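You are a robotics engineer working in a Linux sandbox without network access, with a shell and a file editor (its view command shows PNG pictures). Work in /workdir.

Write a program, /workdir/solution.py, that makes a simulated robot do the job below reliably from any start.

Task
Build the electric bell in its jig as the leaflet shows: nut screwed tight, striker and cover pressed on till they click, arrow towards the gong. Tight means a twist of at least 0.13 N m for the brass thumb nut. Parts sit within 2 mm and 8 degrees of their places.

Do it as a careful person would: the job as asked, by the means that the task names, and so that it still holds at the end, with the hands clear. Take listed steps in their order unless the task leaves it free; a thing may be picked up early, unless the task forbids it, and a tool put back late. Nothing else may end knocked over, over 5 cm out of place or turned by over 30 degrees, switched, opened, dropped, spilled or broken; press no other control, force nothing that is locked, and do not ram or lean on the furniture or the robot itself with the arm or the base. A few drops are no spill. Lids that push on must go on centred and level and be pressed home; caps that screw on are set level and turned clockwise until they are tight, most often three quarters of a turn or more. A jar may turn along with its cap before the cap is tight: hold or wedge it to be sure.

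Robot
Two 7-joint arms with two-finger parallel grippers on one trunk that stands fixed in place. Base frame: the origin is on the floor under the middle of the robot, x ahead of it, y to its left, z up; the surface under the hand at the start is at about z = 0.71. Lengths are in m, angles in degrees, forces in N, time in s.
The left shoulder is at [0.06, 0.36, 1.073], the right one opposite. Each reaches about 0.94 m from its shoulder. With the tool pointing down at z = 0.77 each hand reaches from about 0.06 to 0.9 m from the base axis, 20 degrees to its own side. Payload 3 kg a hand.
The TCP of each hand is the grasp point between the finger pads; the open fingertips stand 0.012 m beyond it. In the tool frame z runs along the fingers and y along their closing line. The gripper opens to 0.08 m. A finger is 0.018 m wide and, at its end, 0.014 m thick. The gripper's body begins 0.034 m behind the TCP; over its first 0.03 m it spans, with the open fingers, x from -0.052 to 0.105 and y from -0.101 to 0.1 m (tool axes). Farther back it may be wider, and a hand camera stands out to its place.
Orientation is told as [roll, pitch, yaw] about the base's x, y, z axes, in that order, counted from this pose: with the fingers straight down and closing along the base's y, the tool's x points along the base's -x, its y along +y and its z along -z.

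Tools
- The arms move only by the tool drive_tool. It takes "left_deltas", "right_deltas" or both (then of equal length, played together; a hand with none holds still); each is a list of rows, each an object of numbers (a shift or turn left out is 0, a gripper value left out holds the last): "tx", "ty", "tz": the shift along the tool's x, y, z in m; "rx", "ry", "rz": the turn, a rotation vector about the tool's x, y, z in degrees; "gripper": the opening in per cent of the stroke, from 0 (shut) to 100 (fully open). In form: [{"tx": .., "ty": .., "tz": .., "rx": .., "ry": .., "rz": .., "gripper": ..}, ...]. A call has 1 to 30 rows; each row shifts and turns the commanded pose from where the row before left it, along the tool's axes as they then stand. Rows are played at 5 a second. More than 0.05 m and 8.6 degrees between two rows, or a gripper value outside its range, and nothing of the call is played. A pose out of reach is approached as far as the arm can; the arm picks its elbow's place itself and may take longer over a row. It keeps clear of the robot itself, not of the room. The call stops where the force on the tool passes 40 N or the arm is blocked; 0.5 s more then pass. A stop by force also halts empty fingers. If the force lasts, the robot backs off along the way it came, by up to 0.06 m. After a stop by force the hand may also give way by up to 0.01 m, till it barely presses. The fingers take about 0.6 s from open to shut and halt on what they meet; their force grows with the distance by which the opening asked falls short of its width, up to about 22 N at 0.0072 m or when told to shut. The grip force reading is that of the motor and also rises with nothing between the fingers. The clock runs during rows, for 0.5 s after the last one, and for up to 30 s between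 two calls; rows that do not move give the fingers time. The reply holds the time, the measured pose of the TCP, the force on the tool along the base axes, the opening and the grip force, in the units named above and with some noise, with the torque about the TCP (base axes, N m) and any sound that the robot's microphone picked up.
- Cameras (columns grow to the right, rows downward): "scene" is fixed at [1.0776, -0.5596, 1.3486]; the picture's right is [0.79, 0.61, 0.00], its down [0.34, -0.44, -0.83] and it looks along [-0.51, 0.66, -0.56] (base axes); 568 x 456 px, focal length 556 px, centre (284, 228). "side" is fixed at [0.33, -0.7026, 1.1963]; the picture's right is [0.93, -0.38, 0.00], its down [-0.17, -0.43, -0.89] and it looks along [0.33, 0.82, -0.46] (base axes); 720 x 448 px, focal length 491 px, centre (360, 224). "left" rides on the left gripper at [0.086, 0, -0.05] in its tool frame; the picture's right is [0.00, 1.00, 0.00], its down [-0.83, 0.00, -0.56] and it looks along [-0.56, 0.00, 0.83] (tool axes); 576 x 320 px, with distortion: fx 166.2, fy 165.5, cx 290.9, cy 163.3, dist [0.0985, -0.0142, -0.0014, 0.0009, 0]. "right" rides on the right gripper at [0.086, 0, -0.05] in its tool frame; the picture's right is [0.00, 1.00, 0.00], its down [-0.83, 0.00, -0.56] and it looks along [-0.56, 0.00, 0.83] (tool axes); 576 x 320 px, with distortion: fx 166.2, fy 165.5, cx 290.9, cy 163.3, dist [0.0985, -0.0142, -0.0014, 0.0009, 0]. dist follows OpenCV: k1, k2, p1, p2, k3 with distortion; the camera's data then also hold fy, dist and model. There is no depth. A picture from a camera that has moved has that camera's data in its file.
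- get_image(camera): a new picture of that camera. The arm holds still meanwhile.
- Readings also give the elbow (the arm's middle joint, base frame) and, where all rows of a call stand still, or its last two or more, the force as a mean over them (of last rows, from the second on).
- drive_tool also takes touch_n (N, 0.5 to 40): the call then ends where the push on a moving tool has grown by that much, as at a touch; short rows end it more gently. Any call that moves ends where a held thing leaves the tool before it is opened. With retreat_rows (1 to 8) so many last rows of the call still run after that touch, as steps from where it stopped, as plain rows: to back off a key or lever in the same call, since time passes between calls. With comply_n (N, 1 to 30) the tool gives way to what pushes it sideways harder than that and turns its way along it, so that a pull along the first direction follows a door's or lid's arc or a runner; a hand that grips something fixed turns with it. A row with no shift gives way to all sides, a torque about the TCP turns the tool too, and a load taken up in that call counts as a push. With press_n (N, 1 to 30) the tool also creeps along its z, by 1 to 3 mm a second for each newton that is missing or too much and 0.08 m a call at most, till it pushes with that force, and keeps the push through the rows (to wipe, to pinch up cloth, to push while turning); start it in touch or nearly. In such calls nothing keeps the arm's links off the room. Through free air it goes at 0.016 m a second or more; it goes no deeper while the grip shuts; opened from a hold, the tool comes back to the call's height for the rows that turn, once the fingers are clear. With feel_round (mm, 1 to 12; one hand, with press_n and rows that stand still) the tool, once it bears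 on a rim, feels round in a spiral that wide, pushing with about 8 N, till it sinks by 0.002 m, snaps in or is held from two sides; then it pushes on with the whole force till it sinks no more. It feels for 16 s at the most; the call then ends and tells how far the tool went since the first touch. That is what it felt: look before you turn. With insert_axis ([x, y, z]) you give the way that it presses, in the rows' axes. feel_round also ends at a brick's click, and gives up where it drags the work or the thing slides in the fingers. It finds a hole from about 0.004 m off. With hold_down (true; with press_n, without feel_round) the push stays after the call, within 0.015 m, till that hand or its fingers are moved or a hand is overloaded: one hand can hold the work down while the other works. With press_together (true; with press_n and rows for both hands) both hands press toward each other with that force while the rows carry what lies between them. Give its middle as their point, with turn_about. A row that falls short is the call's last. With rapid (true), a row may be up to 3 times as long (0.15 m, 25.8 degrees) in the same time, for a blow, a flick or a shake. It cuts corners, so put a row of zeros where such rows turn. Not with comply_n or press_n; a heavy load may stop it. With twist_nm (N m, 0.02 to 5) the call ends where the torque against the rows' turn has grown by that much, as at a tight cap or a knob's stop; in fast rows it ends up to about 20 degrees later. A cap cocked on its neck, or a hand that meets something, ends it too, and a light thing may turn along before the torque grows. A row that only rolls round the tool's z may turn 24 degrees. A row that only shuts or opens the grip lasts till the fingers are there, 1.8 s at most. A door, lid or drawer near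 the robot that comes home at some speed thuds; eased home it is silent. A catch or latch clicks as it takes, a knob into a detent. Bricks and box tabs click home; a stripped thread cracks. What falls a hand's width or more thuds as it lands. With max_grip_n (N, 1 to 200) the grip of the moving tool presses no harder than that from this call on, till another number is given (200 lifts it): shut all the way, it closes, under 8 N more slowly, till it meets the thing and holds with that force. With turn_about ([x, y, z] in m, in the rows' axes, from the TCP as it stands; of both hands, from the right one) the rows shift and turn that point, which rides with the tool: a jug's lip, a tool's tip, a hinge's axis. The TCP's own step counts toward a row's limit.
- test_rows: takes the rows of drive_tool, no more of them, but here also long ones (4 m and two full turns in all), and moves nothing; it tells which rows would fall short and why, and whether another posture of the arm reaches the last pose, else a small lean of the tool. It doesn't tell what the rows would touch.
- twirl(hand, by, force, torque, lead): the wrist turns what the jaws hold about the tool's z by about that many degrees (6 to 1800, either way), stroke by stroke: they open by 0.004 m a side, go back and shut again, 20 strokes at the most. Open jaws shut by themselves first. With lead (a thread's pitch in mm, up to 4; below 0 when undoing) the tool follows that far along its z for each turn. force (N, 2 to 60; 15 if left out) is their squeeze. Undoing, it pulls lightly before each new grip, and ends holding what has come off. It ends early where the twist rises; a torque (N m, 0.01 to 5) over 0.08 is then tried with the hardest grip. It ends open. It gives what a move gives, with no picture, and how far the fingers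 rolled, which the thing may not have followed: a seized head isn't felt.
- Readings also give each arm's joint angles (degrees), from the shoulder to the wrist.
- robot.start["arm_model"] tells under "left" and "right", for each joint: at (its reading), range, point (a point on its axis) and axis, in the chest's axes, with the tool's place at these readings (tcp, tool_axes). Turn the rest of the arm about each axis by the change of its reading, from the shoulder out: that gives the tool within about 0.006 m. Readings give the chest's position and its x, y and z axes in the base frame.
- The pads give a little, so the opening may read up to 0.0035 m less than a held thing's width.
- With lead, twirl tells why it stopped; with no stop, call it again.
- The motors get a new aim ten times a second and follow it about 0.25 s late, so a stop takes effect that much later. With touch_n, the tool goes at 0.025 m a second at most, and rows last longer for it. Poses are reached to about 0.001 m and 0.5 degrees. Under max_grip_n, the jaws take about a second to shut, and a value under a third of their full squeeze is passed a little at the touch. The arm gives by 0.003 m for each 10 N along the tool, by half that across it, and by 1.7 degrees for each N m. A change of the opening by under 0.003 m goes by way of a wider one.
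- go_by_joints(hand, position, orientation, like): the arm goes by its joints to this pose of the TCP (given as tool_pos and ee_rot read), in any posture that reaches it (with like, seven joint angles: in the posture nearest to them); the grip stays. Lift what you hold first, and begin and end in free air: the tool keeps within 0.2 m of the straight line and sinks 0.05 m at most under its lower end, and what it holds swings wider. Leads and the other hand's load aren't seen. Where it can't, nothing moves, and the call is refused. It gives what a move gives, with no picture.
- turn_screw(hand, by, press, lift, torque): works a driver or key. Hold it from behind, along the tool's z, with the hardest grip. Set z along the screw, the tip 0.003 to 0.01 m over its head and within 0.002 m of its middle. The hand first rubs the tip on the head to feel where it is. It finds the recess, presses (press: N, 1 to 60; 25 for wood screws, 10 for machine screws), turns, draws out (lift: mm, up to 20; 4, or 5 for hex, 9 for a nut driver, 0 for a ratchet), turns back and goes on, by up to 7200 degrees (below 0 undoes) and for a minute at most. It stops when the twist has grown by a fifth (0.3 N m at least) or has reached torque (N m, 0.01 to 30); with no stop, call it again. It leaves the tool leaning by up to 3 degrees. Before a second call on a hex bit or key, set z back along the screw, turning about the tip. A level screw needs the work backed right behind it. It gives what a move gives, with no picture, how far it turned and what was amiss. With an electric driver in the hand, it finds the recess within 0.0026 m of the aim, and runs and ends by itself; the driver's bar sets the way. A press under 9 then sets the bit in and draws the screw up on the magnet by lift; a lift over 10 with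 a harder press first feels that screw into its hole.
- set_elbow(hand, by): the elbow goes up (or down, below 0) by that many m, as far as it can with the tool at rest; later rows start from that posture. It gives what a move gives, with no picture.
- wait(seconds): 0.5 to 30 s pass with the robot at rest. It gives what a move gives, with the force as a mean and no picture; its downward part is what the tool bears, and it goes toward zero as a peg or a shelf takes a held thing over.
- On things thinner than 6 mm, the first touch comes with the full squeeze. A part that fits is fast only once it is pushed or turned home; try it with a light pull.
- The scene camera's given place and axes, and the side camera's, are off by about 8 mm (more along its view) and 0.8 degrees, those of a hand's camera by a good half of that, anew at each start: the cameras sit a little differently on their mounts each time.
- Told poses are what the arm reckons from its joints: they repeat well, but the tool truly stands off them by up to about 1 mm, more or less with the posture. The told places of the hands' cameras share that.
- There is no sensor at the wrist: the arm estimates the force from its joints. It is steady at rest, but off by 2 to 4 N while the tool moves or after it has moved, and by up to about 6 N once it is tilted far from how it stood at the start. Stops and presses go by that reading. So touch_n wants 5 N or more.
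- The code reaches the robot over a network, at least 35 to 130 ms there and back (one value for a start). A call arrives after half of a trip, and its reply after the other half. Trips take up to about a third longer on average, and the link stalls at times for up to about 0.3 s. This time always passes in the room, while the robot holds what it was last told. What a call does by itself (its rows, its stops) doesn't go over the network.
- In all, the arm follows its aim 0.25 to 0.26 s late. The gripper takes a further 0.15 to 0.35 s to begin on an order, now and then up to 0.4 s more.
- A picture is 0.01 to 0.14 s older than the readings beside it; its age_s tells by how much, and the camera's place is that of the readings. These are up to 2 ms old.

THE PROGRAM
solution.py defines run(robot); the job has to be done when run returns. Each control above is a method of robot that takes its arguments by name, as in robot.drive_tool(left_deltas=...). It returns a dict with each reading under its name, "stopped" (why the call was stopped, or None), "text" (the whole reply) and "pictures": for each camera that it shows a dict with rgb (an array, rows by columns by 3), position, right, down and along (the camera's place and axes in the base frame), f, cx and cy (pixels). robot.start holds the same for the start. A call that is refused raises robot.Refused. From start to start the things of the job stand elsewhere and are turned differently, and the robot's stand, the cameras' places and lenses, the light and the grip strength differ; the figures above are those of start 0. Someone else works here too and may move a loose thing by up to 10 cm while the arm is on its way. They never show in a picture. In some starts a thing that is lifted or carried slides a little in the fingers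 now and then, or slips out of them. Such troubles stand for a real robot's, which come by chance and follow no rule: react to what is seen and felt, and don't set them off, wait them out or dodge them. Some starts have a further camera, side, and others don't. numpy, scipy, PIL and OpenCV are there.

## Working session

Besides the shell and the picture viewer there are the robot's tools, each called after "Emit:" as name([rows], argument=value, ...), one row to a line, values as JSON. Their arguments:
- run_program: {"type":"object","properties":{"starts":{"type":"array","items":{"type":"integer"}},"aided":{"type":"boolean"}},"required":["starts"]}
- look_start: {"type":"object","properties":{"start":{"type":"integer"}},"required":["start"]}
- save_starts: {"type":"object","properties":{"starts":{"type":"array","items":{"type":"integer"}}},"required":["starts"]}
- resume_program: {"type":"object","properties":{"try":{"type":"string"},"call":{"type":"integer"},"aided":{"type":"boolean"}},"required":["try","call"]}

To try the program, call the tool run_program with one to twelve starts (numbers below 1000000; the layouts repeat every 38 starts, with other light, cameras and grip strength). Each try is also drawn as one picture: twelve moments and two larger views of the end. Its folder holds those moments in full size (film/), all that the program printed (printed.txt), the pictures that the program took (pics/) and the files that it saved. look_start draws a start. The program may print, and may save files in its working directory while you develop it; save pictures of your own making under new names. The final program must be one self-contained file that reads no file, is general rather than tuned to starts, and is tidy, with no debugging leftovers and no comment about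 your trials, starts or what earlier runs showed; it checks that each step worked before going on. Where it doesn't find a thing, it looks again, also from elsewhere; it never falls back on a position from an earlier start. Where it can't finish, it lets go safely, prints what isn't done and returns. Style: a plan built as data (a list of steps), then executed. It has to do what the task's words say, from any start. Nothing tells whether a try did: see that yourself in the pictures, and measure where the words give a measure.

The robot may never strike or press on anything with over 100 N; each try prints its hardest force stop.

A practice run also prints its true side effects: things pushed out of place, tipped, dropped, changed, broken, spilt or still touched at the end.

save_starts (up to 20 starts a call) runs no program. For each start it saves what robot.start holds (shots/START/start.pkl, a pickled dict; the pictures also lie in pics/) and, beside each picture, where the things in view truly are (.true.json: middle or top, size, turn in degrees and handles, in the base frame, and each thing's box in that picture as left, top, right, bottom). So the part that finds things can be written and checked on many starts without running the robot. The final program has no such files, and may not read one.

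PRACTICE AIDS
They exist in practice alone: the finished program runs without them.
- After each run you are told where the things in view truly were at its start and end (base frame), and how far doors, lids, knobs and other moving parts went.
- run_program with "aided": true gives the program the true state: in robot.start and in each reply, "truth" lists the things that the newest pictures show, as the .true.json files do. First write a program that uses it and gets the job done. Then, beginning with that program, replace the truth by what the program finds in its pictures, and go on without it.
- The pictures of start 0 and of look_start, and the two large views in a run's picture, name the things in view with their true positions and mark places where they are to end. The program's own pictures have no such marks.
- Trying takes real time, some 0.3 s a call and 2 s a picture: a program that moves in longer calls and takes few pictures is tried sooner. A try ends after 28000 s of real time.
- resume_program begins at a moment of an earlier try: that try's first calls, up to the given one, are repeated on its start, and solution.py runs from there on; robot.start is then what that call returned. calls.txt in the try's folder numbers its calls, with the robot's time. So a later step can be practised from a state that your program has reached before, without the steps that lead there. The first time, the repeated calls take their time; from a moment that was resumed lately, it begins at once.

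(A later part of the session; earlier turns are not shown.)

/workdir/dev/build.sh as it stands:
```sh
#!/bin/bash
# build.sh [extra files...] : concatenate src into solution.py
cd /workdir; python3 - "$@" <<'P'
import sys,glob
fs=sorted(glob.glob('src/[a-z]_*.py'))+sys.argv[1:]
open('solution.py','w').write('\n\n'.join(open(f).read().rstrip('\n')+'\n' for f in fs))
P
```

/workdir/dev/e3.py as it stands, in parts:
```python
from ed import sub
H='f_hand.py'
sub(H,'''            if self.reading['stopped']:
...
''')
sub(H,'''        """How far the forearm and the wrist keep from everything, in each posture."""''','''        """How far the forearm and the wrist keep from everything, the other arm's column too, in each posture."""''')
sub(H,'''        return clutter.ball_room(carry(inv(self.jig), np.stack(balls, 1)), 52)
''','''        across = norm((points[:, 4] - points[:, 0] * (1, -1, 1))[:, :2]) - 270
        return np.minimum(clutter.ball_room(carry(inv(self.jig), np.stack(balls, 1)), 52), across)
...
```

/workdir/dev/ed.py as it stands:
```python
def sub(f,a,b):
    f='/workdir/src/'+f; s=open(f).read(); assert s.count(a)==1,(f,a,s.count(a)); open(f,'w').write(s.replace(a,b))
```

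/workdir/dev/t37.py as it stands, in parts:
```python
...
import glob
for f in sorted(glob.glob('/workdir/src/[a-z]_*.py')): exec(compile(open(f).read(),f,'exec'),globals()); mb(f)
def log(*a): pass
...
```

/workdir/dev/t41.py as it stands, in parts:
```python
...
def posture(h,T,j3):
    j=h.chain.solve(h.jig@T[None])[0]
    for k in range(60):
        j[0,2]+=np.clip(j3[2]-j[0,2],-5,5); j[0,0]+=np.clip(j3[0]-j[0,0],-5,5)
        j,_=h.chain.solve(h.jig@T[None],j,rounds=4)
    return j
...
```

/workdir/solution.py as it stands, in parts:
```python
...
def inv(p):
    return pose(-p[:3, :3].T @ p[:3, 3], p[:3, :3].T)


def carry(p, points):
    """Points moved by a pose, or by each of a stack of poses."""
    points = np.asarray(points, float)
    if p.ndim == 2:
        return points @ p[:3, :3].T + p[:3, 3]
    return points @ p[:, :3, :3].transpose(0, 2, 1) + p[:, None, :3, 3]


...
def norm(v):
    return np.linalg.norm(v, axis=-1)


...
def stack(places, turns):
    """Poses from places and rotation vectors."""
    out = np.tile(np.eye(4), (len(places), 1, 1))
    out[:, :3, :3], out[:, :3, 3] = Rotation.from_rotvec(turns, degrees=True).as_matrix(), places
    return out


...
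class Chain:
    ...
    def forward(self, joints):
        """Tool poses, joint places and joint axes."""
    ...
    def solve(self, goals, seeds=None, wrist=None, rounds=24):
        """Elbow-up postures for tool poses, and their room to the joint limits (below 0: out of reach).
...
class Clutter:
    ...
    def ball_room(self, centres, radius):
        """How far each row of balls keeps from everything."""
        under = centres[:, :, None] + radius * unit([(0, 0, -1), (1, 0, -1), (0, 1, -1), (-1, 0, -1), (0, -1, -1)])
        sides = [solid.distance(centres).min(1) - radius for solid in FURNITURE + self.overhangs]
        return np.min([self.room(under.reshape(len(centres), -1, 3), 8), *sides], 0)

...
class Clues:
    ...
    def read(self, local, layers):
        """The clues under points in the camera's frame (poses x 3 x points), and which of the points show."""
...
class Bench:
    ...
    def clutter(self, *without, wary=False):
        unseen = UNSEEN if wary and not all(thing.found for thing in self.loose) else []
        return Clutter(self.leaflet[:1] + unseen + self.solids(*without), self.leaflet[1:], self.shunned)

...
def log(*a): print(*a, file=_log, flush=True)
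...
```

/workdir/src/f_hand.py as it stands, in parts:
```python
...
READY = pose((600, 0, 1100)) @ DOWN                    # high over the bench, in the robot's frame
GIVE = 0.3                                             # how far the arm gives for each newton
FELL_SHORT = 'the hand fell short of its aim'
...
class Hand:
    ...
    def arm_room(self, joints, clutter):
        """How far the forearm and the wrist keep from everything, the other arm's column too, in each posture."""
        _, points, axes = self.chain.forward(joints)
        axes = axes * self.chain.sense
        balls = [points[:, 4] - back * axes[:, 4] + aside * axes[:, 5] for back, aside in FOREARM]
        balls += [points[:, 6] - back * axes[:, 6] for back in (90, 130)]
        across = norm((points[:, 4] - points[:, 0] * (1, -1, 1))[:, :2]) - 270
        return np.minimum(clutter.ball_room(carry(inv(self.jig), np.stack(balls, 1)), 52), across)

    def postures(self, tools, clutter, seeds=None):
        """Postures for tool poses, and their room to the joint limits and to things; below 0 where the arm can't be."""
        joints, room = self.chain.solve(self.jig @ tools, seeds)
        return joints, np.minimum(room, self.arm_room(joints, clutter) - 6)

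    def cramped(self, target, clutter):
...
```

```bash
cd /workdir && cat src/g_find.py; cat dev/rec.py dev/wrap.py dev/lg.sh dev/endst.py; ls runs | tail -30; df -h /workdir | tail -1
```

```text
# ---------------------------------------------------------------- finding parts by their colours and outlines

# Colours are taken against the board's: lightness, warmth (red over blue) and tint (green over both), as logarithms.
# Each row: lightness and its spread, warmth and its spread, tint, its growth with warmth and its spread.
COLOURS = {'board': (0, 0.16, 0, 0.02, 0, 0, 0.01), 'wood': (-0.33, 0.22, 0.52, 0.045, 0.03, 0, 0.015),
           'black': (-0.65, 0.4, 0.18, 0.04, -0.01, 0, 0.015), 'white': (0, 0.42, 0.21, 0.05, 0.01, 0, 0.015),
           'label': (0, 0.4, 0.21, 0.05, 0, 0, 0.015), 'print': (0.25, 0.25, 0.22, 0.07, 0, -0.3, 0.02),
           'tape': (0.05, 0.3, 0.3, 0.05, 0.04, 0, 0.015), 'bore': (-0.85, 0.45, 0.28, 0.06, 0.02, 0, 0.02),
           'steel': (-0.25, 0.4, 0.22, 0.08, 0.01, 0, 0.02), 'iron': (-0.8, 0.28, 0.1, 0.1, -0.01, 0, 0.02),
           'chrome': (0, 0.3, 0.16, 0.05, -0.02, 0, 0.02), 'mirror': (-0.53, 0.25, 0.19, 0.2, -0.01, 0, 0.025),
           'flange': (-1.05, 0.5, 0.12, 0.14, -0.02, 0, 0.03), 'hole': (-1.8, 0.65, 0.25, 0.3, 0.02, 0.2, 0.05),
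           'copper': (-1.45, 0.42, 1.3, 0.5, -0.01, 0.13, 0.06), 'brass': (-0.55, 0.42, 0.9, 0.26, 0.2, 0.27, 0.03),
           'red': (-0.78, 0.36, 1.2, 0.25, -0.45, -0.38, 0.045), 'slot': (-2, 0.6, 1, 0.5, -0.35, -0.42, 0.08),
           'plate': (0, 0.45, 0.23, 0.06, 0.01, 0, 0.015), 'grey': (-0.4, 0.6, 0.22, 0.14, 0, 0, 0.025), 'any': (-0.7, 0.8, 0.5, 0.5, 0, 0, 0.14)}
LAYERS = [m for m in COLOURS if m not in ('board', 'wood', 'black', 'plate', 'grey', 'any')] + ['around']
SLANTS = 8                                             # directions of edges that are told apart
DIRECTIONS = sphere(220).astype(np.float32)


def likelihood(colours, row):
    light, light_spread, warm, warm_spread, tint, growth, tint_spread = row
    warmer = colours[1] - warm
    far = 1 + (((colours[0] - light) / light_spread) ** 2 + (warmer / warm_spread) ** 2
               + ((colours[2] - tint - growth * warmer) / tint_spread) ** 2) / 5
    return 1 / (np.square(far * far) * (light_spread * warm_spread * tint_spread))


class Clues:
    """For each pixel of a view, how much it speaks for each material and each slant of edge, against what is known."""

    def __init__(self, view, solids):
        self.view, self.rows = view, int(view.size[1])
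        self.known = []
        self.depth = np.full(view.size.prod(), np.inf, np.float32)
        self.owner = np.full(view.size.prod(), -1, np.int16)
        self.add([s.moved(view.tool) for s in view.hand] + BENCH + BOARD + FITTINGS + BASE + FURNITURE + solids)

    def add(self, solids):
        rays = self.view.rays()
        for solid in solids:
            reach = solid.reach(self.view.eye, rays)
            self.owner[reach < self.depth] = len(self.known)
            self.depth = np.minimum(self.depth, reach)
            self.known.append(solid.material)
        self.weigh()

    def weigh(self):
        owner = self.owner.reshape(self.rows, -1)
        border = cv2.morphologyEx(owner, cv2.MORPH_GRADIENT, np.ones((3, 3))) > 0
        border = cv2.dilate(border.astype(np.uint8), cv2.getStructuringElement(cv2.MORPH_CROSS, (3, 3))).ravel() > 0
        names = list(COLOURS)
        behind = np.array([names.index(m if m in names else 'any') for m in self.known + ['any']])[self.owner]
        board, wood = (behind == 0) & ~border, (behind == 1) & ~border
        logs = np.log(cv2.GaussianBlur(self.view.rgb.astype(np.float32), (0, 0), 0.6) + 8).reshape(-1, 3)
        colours = np.float32([[1 / 3] * 3, [1, 0, -1], [-0.5, 1, -0.5]]) @ logs.T
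        middles = [np.median(colours[:, part & (self.depth < 450)][:, ::5], 1) if (part & (self.depth < 450)).sum() > 1500 else None
                   for part in (board, wood)]
        table = dict(COLOURS)
        if middles[0] is None:
            middles[0] = (np.median(colours, 1) if middles[1] is None else middles[1]) - np.float32((-0.33, 0.52, 0.03))
        colours -= middles[0][:, None]
        if middles[1] is not None:
            light, warm, tint = (middles[1] - middles[0]).tolist()
            table['wood'] = (light, 0.22, warm, 0.04, tint, 0, 0.013)
        usual = np.zeros(len(behind), np.float32)
        for number in np.unique(behind):
            here = behind == number
            usual[here] = likelihood(colours[:, here], table[names[number]])
        odd = (likelihood(colours, COLOURS['grey']) + likelihood(colours, COLOURS['any'])) / 2
        each = [likelihood(colours, COLOURS[m]) for m in LAYERS[:-1]]
        rare = 0.05 * odd + 0.15 * np.mean(each, 0)
        usual = np.where(behind == names.index('any'), 6 * odd, np.where(border, usual / 2 + 2 * odd, usual)) + rare
        plain = board | wood
        floor = np.where(plain, -2.5, -1).astype(np.float32)
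        layers = [np.clip(np.log(one / usual + 1e-6), floor, 4) for one in each]
        layers.append(np.where(plain, np.clip(np.log(1.15 - rare / usual), -2, 0.1), 0))
        shade = cv2.GaussianBlur(self.view.rgb, (0, 0), 2).reshape(-1, 3).mean(1, np.float32)
        across, down = (s.reshape(-1, 3).astype(np.float32) / FINE * (170 / (shade + 50))[:, None] for s in self.view.slopes)
        xx, xy, yy = ((a * b) @ np.float32([1 / 3] * 3) for a, b in ((across, across), (across, down), (down, down)))
        slopes = [np.sqrt(np.maximum(xx * np.sin(t) ** 2 - 2 * xy * np.sin(t) * np.cos(t) + yy * np.cos(t) ** 2, 0))
                  for t in np.arange(SLANTS, dtype=np.float32) * np.float32(np.pi / SLANTS)]
        top = np.where(plain, 1, np.where(border, 0.3, 0.7)).astype(np.float32)
        for k in range(SLANTS):
            clear = np.maximum(slopes[k] - slopes[k - SLANTS // 2] - 0.7, 0)
            layers.append(5 * (np.minimum(clear / (clear + 4), top) - 0.3))
        self.maps = np.array([(25 * layer).astype(np.int8) for layer in layers])
        self.limit = np.where(behind < 2, 9999, np.minimum(self.depth + 6, 9999)).astype(np.int16)
        frame = np.ones((self.rows, len(behind) // self.rows), bool)
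        frame[1:-1, 1:-1] = False
        self.limit[frame.ravel()] = -9999

    def read(self, local, layers):
        """The clues under points in the camera's frame (poses x 3 x points), and which of the points show."""
        x, y = self.view.pixels(local[:, 0], local[:, 1], local[:, 2])
        columns = len(self.limit) // self.rows
        cells = np.clip(y + 0.5, 0, self.rows - 1).astype(np.int32) * columns + np.clip(x + 0.5, 0, columns - 1).astype(np.int32)
        shown = (norm(local.transpose(0, 2, 1)) < self.limit[cells]) & (local[:, 2] > 15)
        return self.maps[layers, cells] * shown, shown


class Kind(Shape):
    """A kind of part. 'ups' are the directions in it that point up as it lies; 'twins' map it on to itself."""

    def __init__(self, name, solids, key, ups, twins=(), turned=False):
        super().__init__(solids)
        self.name, self.key, self.twins, self.turned = name, key, np.array([np.eye(4), *twins]), turned
        self.rests = np.array([swing(unit(up), EZ) @ pose(-self.middle) for up in ups])
        self.tilts = np.array([angle(up, EZ) for up in ups])
        bulk = [s for s in solids if -s.gap(s.middle) > 0.1]
        self.outside = outer_points(bulk, 4)
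        self.outside = self.outside[np.unique(np.rint(self.outside / 2.5), axis=0, return_index=True)[1]]
        self.feet = self.outside[np.random.default_rng(0).permutation(len(self.outside))[:260]]
        self.marks = self.middle + 0.7 * self.radius * np.vstack([np.eye(3), -np.eye(3)])
        if turned:
            self.marks[:, :2] = 0
        surface = skin(solids, self.radius / 22)
        keys = surface[0][np.isin(surface[2], key)] - self.middle
        keys = np.vstack([carry(spin(a), keys) for a in range(0, 360, 10)])
        self.footprint = cv2.GaussianBlur(np.histogram2d(*keys[:, :2].T, 35, [(-52.5, 52.5)] * 2)[0], (0, 0), 1)
        looks = [self.look(self.middle + 200 * direction, *surface) for direction in DIRECTIONS]
        self.spots, self.lines = (np.array(part, np.float32) for part in zip(*looks))

    def look(self, eye, points, normals, materials):
        """Weighted samples of what shows from an eye: spots with their layers, and bits of edge with their directions."""
        chance, sight = np.random.default_rng(0), unit(eye - self.middle)
        areas = np.maximum((unit(eye - points) * normals).sum(1), 0) * (self.radius / 22) ** 2
        areas *= np.where(np.isin(materials, ['hole', 'bore', 'label', 'print']), 2.5, 1)
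        areas[areas > 0] *= ~hidden(self.solids, points[areas > 0], eye)
        ids, _ = self.edges(eye)
        across = np.cross(self.steps[ids], sight)
        lengths = norm(across)
        around = np.vstack([self.points[ids] + 2.5 * side * unit(across) for side in (1, -1)])
        free = ~hidden(self.solids, eye + 2 * (around - eye), eye)
        layers = np.r_[[LAYERS.index(m) for m in materials], np.full(len(around), len(LAYERS) - 1)]
        areas = np.r_[areas, 2.5 * np.tile(lengths, 2) * free]
        odds = areas / np.sqrt(np.bincount(layers, areas)[layers] + 1)
        samples = []
        for rows, sizes, odds in ((np.c_[np.vstack([points, around]), layers], areas, odds),
                                  (np.c_[self.points[ids], unit(self.steps[ids])], 6 * lengths, lengths)):
            marks = (np.arange(200) * 0.618034 + chance.random()) % 1
            picks = np.searchsorted(np.cumsum(odds) / odds.sum(), marks)
            samples.append(np.c_[rows[picks], sizes[picks] / odds[picks] * odds.sum()].T)
        return samples

    def rate(self, poses, clues, count=200):
        """How much the pictures speak for each pose, and the same for each unit of the part that shows."""
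        total, seen = np.zeros(len(poses)), np.zeros(len(poses))
        for clue in clues:
            frames = (clue.view.back @ poses).astype(np.float32)
            turn, shift = frames[:, :3, :3], frames[:, :3, 3:]
            middles = turn @ self.middle.astype(np.float32) + shift[:, :, 0]
            which = ((-middles[:, None] @ turn)[:, 0] @ DIRECTIONS.T).argmax(1)
            spots, lines = self.spots[which, :, :count], self.lines[which, :, :count]
            local, along = turn @ lines[:, :3] + shift, turn @ lines[:, 3:6]
            slant = np.arctan2(along[:, 1] * local[:, 2] - along[:, 2] * local[:, 1], along[:, 0] * local[:, 2] - along[:, 2] * local[:, 0])
            slants = len(LAYERS) + np.rint(slant * (SLANTS / np.pi)).astype(np.int32) % SLANTS
            nearness = (200 / np.maximum(norm(middles), 130)) ** 2 / count
            for places, layers, weights in ((turn @ spots[:, :3] + shift, spots[:, 3].astype(np.int32), spots[:, 4]), (local, slants, lines[:, 6])):
                values, shown = clue.read(places, layers)
                total += nearness * (values * weights).sum(1) / 25
                seen += nearness * (shown * weights).sum(1)
        return total, seen

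    def gone(self, at, clues):
        """Whether the pictures show mostly bare bench where a part should be."""
        points, bare, seen = carry(at, self.feet), 0, 0
        for clue in clues:
            values, shown = clue.read(carry(clue.view.back, points).T[None], LAYERS.index('around'))
            bare, seen = bare + (values > 0).mean(), seen + (values != 0).mean()
        return seen > 0.4 and bare > 0.7 * seen

    def differ(self, poses, other):
        """How far a part is from lying as at another pose, for each pose."""
        others = carry(other @ self.twins, self.marks)
        return norm(carry(poses, self.marks)[:, None] - others).max(2).min(1)

    def clearance(self, poses, heights):
        feet = (carry(some, self.feet) for some in np.array_split(poses, 1 + len(poses) // 300))
        return np.concatenate([(some[..., 2] - height(heights, some)).min(1) for some in feet])


def likely_places(kind, clues, heights, count, near=None):
    """Spots on the bench, or within a hand's move of a place, where the pictures show most of a part's key materials."""
    x, y = np.mgrid[-330:400:3., -140:248:3.]
    points, total = np.stack([x, y, 0 * x], -1), 0
    for lift in (5, 12, 0.7 * kind.radius):
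        points[..., 2] = cv2.GaussianBlur(np.minimum(height(heights, points), 20), (0, 0), 2) + lift
        votes, seen = 0, 0.5
        for clue in clues:
            local = carry(clue.view.back, points).transpose(0, 2, 1)
            values, shown = zip(*(clue.read(local, LAYERS.index(m)) for m in kind.key))
            nearness = np.minimum(1, 250 / norm(points - clue.view.eye)) ** 2
            votes, seen = votes + nearness * np.max(values, 0), seen + nearness * shown[0]
        total = np.maximum(total, cv2.filter2D(np.maximum(votes / seen - 10, 0), -1, kind.footprint, borderType=cv2.BORDER_CONSTANT))
    total[(height(ROOM, points) > 60) | (False if near is None else norm(points - near) > 125)] = -1
    places = []
    while len(places) < count and total.max() > 0:
        best = np.unravel_index(total.argmax(), total.shape)
        places.append(points[best])
        total[norm(points[..., :2] - points[best][:2]) < max(18, 0.7 * kind.radius)] = -1
    return places


def find_leaflet(views):
    shape, doubt = Shape(LEAFLET, 4), (10, 10, 0.2, 0.05, 0.05, 3)
    tries = [refine(shape, pose((x, y, BENCH_Z)), views, (10, 7, 5, 3, 2), doubt) for x in (-495, -485, -475) for y in (-15, 5)]
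    return max(tries, key=itemgetter(1))


def distinct(kind, poses, scores, gap, count):
    """Numbers of the best poses that differ from each other."""
    order, kept = np.argsort(-scores)[:40 * count], []
    while len(order) and len(kept) < count:
        kept.append(order[0])
        order = order[kind.differ(poses[order], poses[order[0]]) > gap]
    return kept


def judge(kind, poses, clues, heights, count=200):
    """Scores of poses: what the pictures say, less a fine for floating or sinking."""
    scores = []
    for some in np.array_split(poses, 1 + len(poses) * count // 30000):
        total, seen = kind.rate(some, clues, count)
        scores.append(total - seen * np.minimum(0.1 * np.maximum(np.abs(kind.clearance(some, heights)) - 0.7, 0), 1))
    return np.concatenate(scores)


def polish(kind, at, clues, heights, others):
    """Fit a pose to the edges, and lay it flat if the pictures allow that."""
    views = [clue.view for clue in clues]
    fitted = refine(kind, at, views, (2.5, 2, 1.5), (2,) * 3 + (8,) * 3, others)[0]
    poses, bonus = [at, fitted], [0.94, 1]
    tilt, about = angle(fitted[:3, 2], EZ), carry(fitted, kind.middle)
    off = min(kind.tilts - tilt, key=abs)
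    if abs(off) < 9:
        flat = nudged(fitted, np.r_[0, 0, 0, off * unit(np.cross(EZ, fitted[:3, 2]))], about)
        flat = shifted(flat, (0, 0, -kind.clearance(flat[None], heights)[0]))
        sway = 0.05 if abs(tilt + off - 90) > 45 else 1
        poses.append(refine(kind, flat, views, (2, 1.5, 1.5), (3, 3, 0.15, sway, sway, 10), others)[0])
        bonus.append(1.05)
    scores = judge(kind, np.array(poses), clues, heights) * bonus
    return scores.max(), poses[scores.argmax()]


def search(kind, clues, heights, others, place, spread, chance):
    """The score and the pose, near a place, that suit the pictures best."""

    def settle(poses, share):
        poses[:, 2, 3] -= share * kind.clearance(poses, heights)
        return poses

    count = 3500
    spots = chance.normal(place, spread, (count, 3))
    tilts = chance.normal(0, 18, (count, 3)) * (1, 1, 0) * (chance.random((count, 1)) < 0.5)
    rests = kind.rests[np.where(chance.random(count) < 0.3, 0, chance.integers(len(kind.rests), size=count))]
    poses = settle(stack(spots, tilts) @ stack(0 * spots, chance.uniform(0, 360, (count, 1)) * EZ) @ rests, 1)
    scores = judge(kind, poses, clues, heights, 32)
    for keep, brood, step, points in ((160, 8, 4, 32), (100, 10, 3, 40), (60, 14, 2.2, 48), (40, 20, 1.6, 64),
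                                      (24, 24, 1.2, 80), (16, 30, 0.9, 100), (12, 30, 0.7, 200)):
        parents = np.repeat(poses[distinct(kind, poses, scores, 0.25 * kind.radius, keep)], brood, 0)
        count, about = len(parents), carry(parents, kind.middle[None])[:, 0]
        steps = chance.normal(0, step * (kind.radius / 20) ** 0.5, (count, 6)) * (chance.random((count, 6)) < 0.6)
        steps[::brood] = 0
        poses = stack(about + steps[:, :3], steps[:, 3:] * 80 / kind.radius) @ stack(-about, 0 * about) @ parents
        poses = settle(poses, (chance.random(count) < 0.6) & (np.arange(count) % brood > 0))
        scores = judge(kind, poses, clues, heights, points)
    best = poses[distinct(kind, poses, scores, 0.25 * kind.radius, 5)]
    best = [*best, *(best[0] @ pose(kind.middle, turn) @ pose(-kind.middle) for turn in ((180, 0, 0), (0, 0, 90), (0, 0, 180)))]
    return max((polish(kind, at, clues, heights, others) for at in best), key=itemgetter(0))


def locate(kind, clues, heights, others, last, anywhere, chance):
    """The best score and pose for a part, and how much of it shows: sought where it was last, then at likely places."""
    fits, places = [], []
    if last is not None:
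        fits.append(polish(kind, last, clues, heights, others))
        places.append((carry(last, kind.middle), 3))
    places += [(place, 0.25 * kind.radius) for place in likely_places(kind, clues, heights, 2 + 3 * anywhere, None if anywhere else places[0][0])]
    score, at, seen = 0, last, 0
    for number, place in enumerate(places):
        fits.append(search(kind, clues, heights, others, *place, chance))
        score, at = max(fits, key=itemgetter(0))
        seen = kind.rate(at[None], clues)[1][0]
        if score > seen + 2000 and (number or last is None):
            break
    return score, at, seen


KINDS = {kind.name: kind for kind in (
    Kind('cover', COVER, ['red'], [EZ, EX, -EX, EY, -EY, -EZ]),
    Kind('tape', TAPE, ['tape'], [EZ], turned=True),
    Kind('striker', STRIKER, ['steel', 'brass'], [(-0.15, 0, 1), -EZ, (0.1, 1, 0), (0.1, -1, 0)]),
    Kind('gong', GONG, ['chrome'], [EZ], turned=True),
    Kind('coil', COIL, ['copper', 'flange'], [EZ, -EZ, EX, EY, EX + EY, EX - EY], [spin(180)]),
    Kind('nut', NUT, ['brass'], [EZ, -EZ, EX], turned=True),
    Kind('spacer', SPACER, ['white'], [EZ, EX], [pose((0, 0, 18), (180, 0, 0))], turned=True),
    Kind('yoke', YOKE, ['steel', 'iron'], [EZ, (1, 0, -0.12), -EZ], [spin(180)]))}
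import pickle, time, resource
np.set_printoptions(precision=2, suppress=True, linewidth=200)
_count = [0]; _calls = [0]; _t0 = time.time(); _log = open('log.txt', 'w')
def log(*a): print(*a, file=_log, flush=True)
def _saved(self):
    self.reading = self.robot.wait(seconds=0.5)
    r = self.robot.get_image(camera=self.side)
    picture = r['pictures'][self.side]
    view = View(picture, tool_pose(self.reading, self.side), self.opening)
    view.put(self.tool, self.mount)
    view.truth = r.get('truth'); view.n = _count[0]
    pickle.dump(dict(picture=picture, told=view.told, opening=view.opening, side=self.side, jig=self.jig, mount=self.mount, truth=r.get('truth'), tag=getattr(self, 'tag', '')), open('v%03d.pkl' % _count[0], 'wb'))
    log('  view', _count[0], self.side, self.tool[:3, 3])
    _count[0] += 1
    return view
Hand.look = _saved
class Spy:
    """logs every call"""
    def __init__(s, robot): s.r = robot; s.start = robot.start; s.Refused = robot.Refused; s.hands = {}
    def __getattr__(s, name):
        def call(**k):
            r = getattr(s.r, name)(**k); _calls[0] += 1
            if name == 'get_image' or name == 'wait' and k['seconds'] == 0.5: return r
            side = k.get('hand') or ('left' if 'left_deltas' in k else 'right'); h = s.hands.get(side)
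            rows = k.get(side + '_deltas', [])
            opts = {a: b for a, b in k.items() if 'deltas' not in a and a != 'hand'}
            if h is not None:
                T = inv(h.jig) @ tool_pose(r, side)
                log('   #%d t%.0f %s %s n%d g%s %s -> %s F%s w%.1f gf%.0f j%s %s' % (_calls[0], r['time'], side[0], name[:5], len(rows), ('%.0f' % (0.8 * rows[0]['gripper']) if rows and 'gripper' in rows[0] else '-'), opts or '', T[:3, 3], np.round(r[side + '_wrist_force'], 0), 1000 * r[side + '_gripper_width'], r[side + '_grip_force'], np.round(r[side + '_joint angles'][:3]).astype(int), extra(r)))
            return r
        return call
def extra(r):
    return ' | '.join(l for l in r['text'].split('\n') if l.strip() and not l.startswith(('left_', 'right_', 'chest', 'time')))[:400]
import traceback
_init = Hand.__init__
def _reg(self, robot, side): _init(self, robot, side); robot.hands[side] = self
Hand.__init__ = _reg
_run = run
def run(robot):
    try: _run(Spy(robot))
    except Exception: log(traceback.format_exc()); print(traceback.format_exc()[-600:])
    print('real', round(time.time() - _t0), 'cpu', round(time.process_time()), 'MB', resource.getrusage(0).ru_maxrss // 1024)
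_regard = Fitter.regard
def _regard2(self, hand):
    before, kind = hand.held, hand.thing.kind
    view, firm = _regard(self, hand)
    pickle.dump((view.n, kind.name, before, hand.held), open('h%03d.pkl' % view.n, 'wb'))
    near = [t for t in view.truth or [] if kind.name in t['name'] and 'wound' not in t['name'] and (kind.name != 'gong' or 'spacer' not in t['name'])]
    if near:
        t = min(near, key=lambda t: norm(1000 * np.array(t['centre']) - view.told[:3, 3]))
        true = carry(inv(view.told), 1000 * np.array(t['centre']))
        log('  TRUE slip', (true - carry(before, kind.middle)).round(1), 'fit', (carry(hand.held, kind.middle) - carry(before, kind.middle)).round(1), 'tilt', t['tilt'], 'mine', round(angle((view.tool @ before)[:3, 2], EZ)), round(angle((view.tool @ hand.held)[:3, 2], EZ)))
    return view, firm
Fitter.regard = _regard2
#!/bin/bash
# lg.sh run [from-pattern [to-pattern]] ; B=1 leaves out the calls
f() { if [ -n "$B" ]; then grep -v '^   #'; else cat; fi; }
sed -n "/${2:-.}/,/${3:-ZZZZ}/p" /workdir/runs/$1/log.txt | f | grep -v '^  view\|^left_\|^right_\|^time\|^chest' | sed -E 's/(left|right) joints allow a turn about the tool.s z of: \[[^]]*\]( \| )?//; s/the force on the tool changed by as much as was asked.*/TOUCH/; s/, .insert_axis.: [^]]*]//; s/ +/ /g; s/\[ /[/g' | cut -c1-${W:-230}
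# last true place of each part, relative to the base, from the saved views
from live import *
for run in sys.argv[1:]:
    last={}
    for k in range(nviews(run)):
        for t in pk(run,k)['truth'] or []:
            if any(w in t['name'] for w in ('yoke','spacer','chrome','nut','striker','cover','bell base')): last[t['name']]=(k,t)
    b=np.array(last['black bell base'][1]['centre'])
    print(run,'; '.join('%s v%d %s t%s'%(n.split()[-1],k,(1000*(np.array(t['centre'])-b)).round().astype(int),t.get('tilt')) for n,(k,t) in sorted(last.items()) if 'base' not in n))
015_start37
015_start4
015_start6
015_start7
016_start4
017_start11
017_start14
017_start25
017_start26
017_start3
017_start30
017_start36
017_start9
018_start10
018_start12
018_start20
018_start24
018_start28
018_start31
018_start34
018_start9
019_start15
019_start16
019_start22
019_start23
019_start24
019_start27
019_start32
019_start34
019_start35
/dev/vda        252G  4.4G   77G   6% /
```

```bash
cd /workdir/dev && python3 - <<'P'
from ed import sub
sub('f_hand.py','''        """How far the forearm and the wrist keep from everything, the other arm's column too, in each posture."""''','''        """How far the forearm and the wrist keep from everything, in each posture."""''')
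sub('f_hand.py','''        across = norm((points[:, 4] - points[:, 0] * (1, -1, 1))[:, :2]) - 270
        return np.minimum(clutter.ball_room(carry(inv(self.jig), np.stack(balls, 1)), 52), across)
''','''        return clutter.ball_room(carry(inv(self.jig), np.stack(balls, 1)), 52)
''')
sub('f_hand.py','''        """Postures for tool poses, and their room to the joint limits and to things; below 0 where the arm can't be."""
        joints, room = self.chain.solve(self.jig @ tools, seeds)
        return joints, np.minimum(room, self.arm_room(joints, clutter) - 6)
''','''        """Postures for tool poses, and their room to the joint limits, to things and to the other arm; below 0 where the arm can't be."""
        joints, room = self.chain.solve(self.jig @ tools, seeds)
        points = self.chain.forward(joints)[1]
        across = norm((points[:, 4] - points[:, 0] * (1, -1, 1))[:, :2]) - OTHER_ARM
        return joints, np.min([room, across, self.arm_room(joints, clutter) - 6], 0)
''')
sub('f_hand.py','''GIVE = 0.3  ''','''OTHER_ARM = 305                                        # the wrist keeps this far from the other shoulder, seen from above
GIVE = 0.3  ''')
P
cd /workdir && sed -n 1,12p src/f_hand.py && cat > dev/final.sh <<'E'
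#!/bin/bash
# final.sh : solution.py without the dev lines
cd /workdir; python3 - <<'P'
import glob
text='\n\n'.join(open(f).read().rstrip('\n')+'\n' for f in sorted(glob.glob('src/[a-z]_*.py')))
text=''.join(l for l in text.splitlines(True) if not l.rstrip().endswith('#dev'))
open('solution.py','w').write(text)
compile(text,'solution.py','exec')
assert 'log(' not in text.replace('np.log(','') and '#dev' not in text
print(len(text.splitlines()),'lines')
P
E
chmod +x dev/final.sh; B=1 dev/lg.sh 018_start24 | grep -n -i -B3 -A3 "fell short" | head -60
```

```text
# ---------------------------------------------------------------- one hand

ROW = 'tx', 'ty', 'tz', 'rx', 'ry', 'rz'
FOREARM = (310, 0), (230, 0), (160, 40), (80, 68), (0, 78), (0, 0)       # balls that fill it: how far back and aside
CRUISE = 85                                            # the tool's least height on longer ways
READY = pose((600, 0, 1100)) @ DOWN                    # high over the bench, in the robot's frame
OTHER_ARM = 305                                        # the wrist keeps this far from the other shoulder, seen from above
GIVE = 0.3                                             # how far the arm gives for each newton
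FELL_SHORT = 'the hand fell short of its aim'


class Setback(Exception):
```

```bash
cd /workdir && dev/build.sh dev/rec.py dev/wrap.py && python3 -c "
import ast;ast.parse(open('solution.py').read())"; free -m
```

```text
               total        used        free      shared  buff/cache   available
Mem:            3984         358        3251          13         610        3625
Swap:              0           0           0
```

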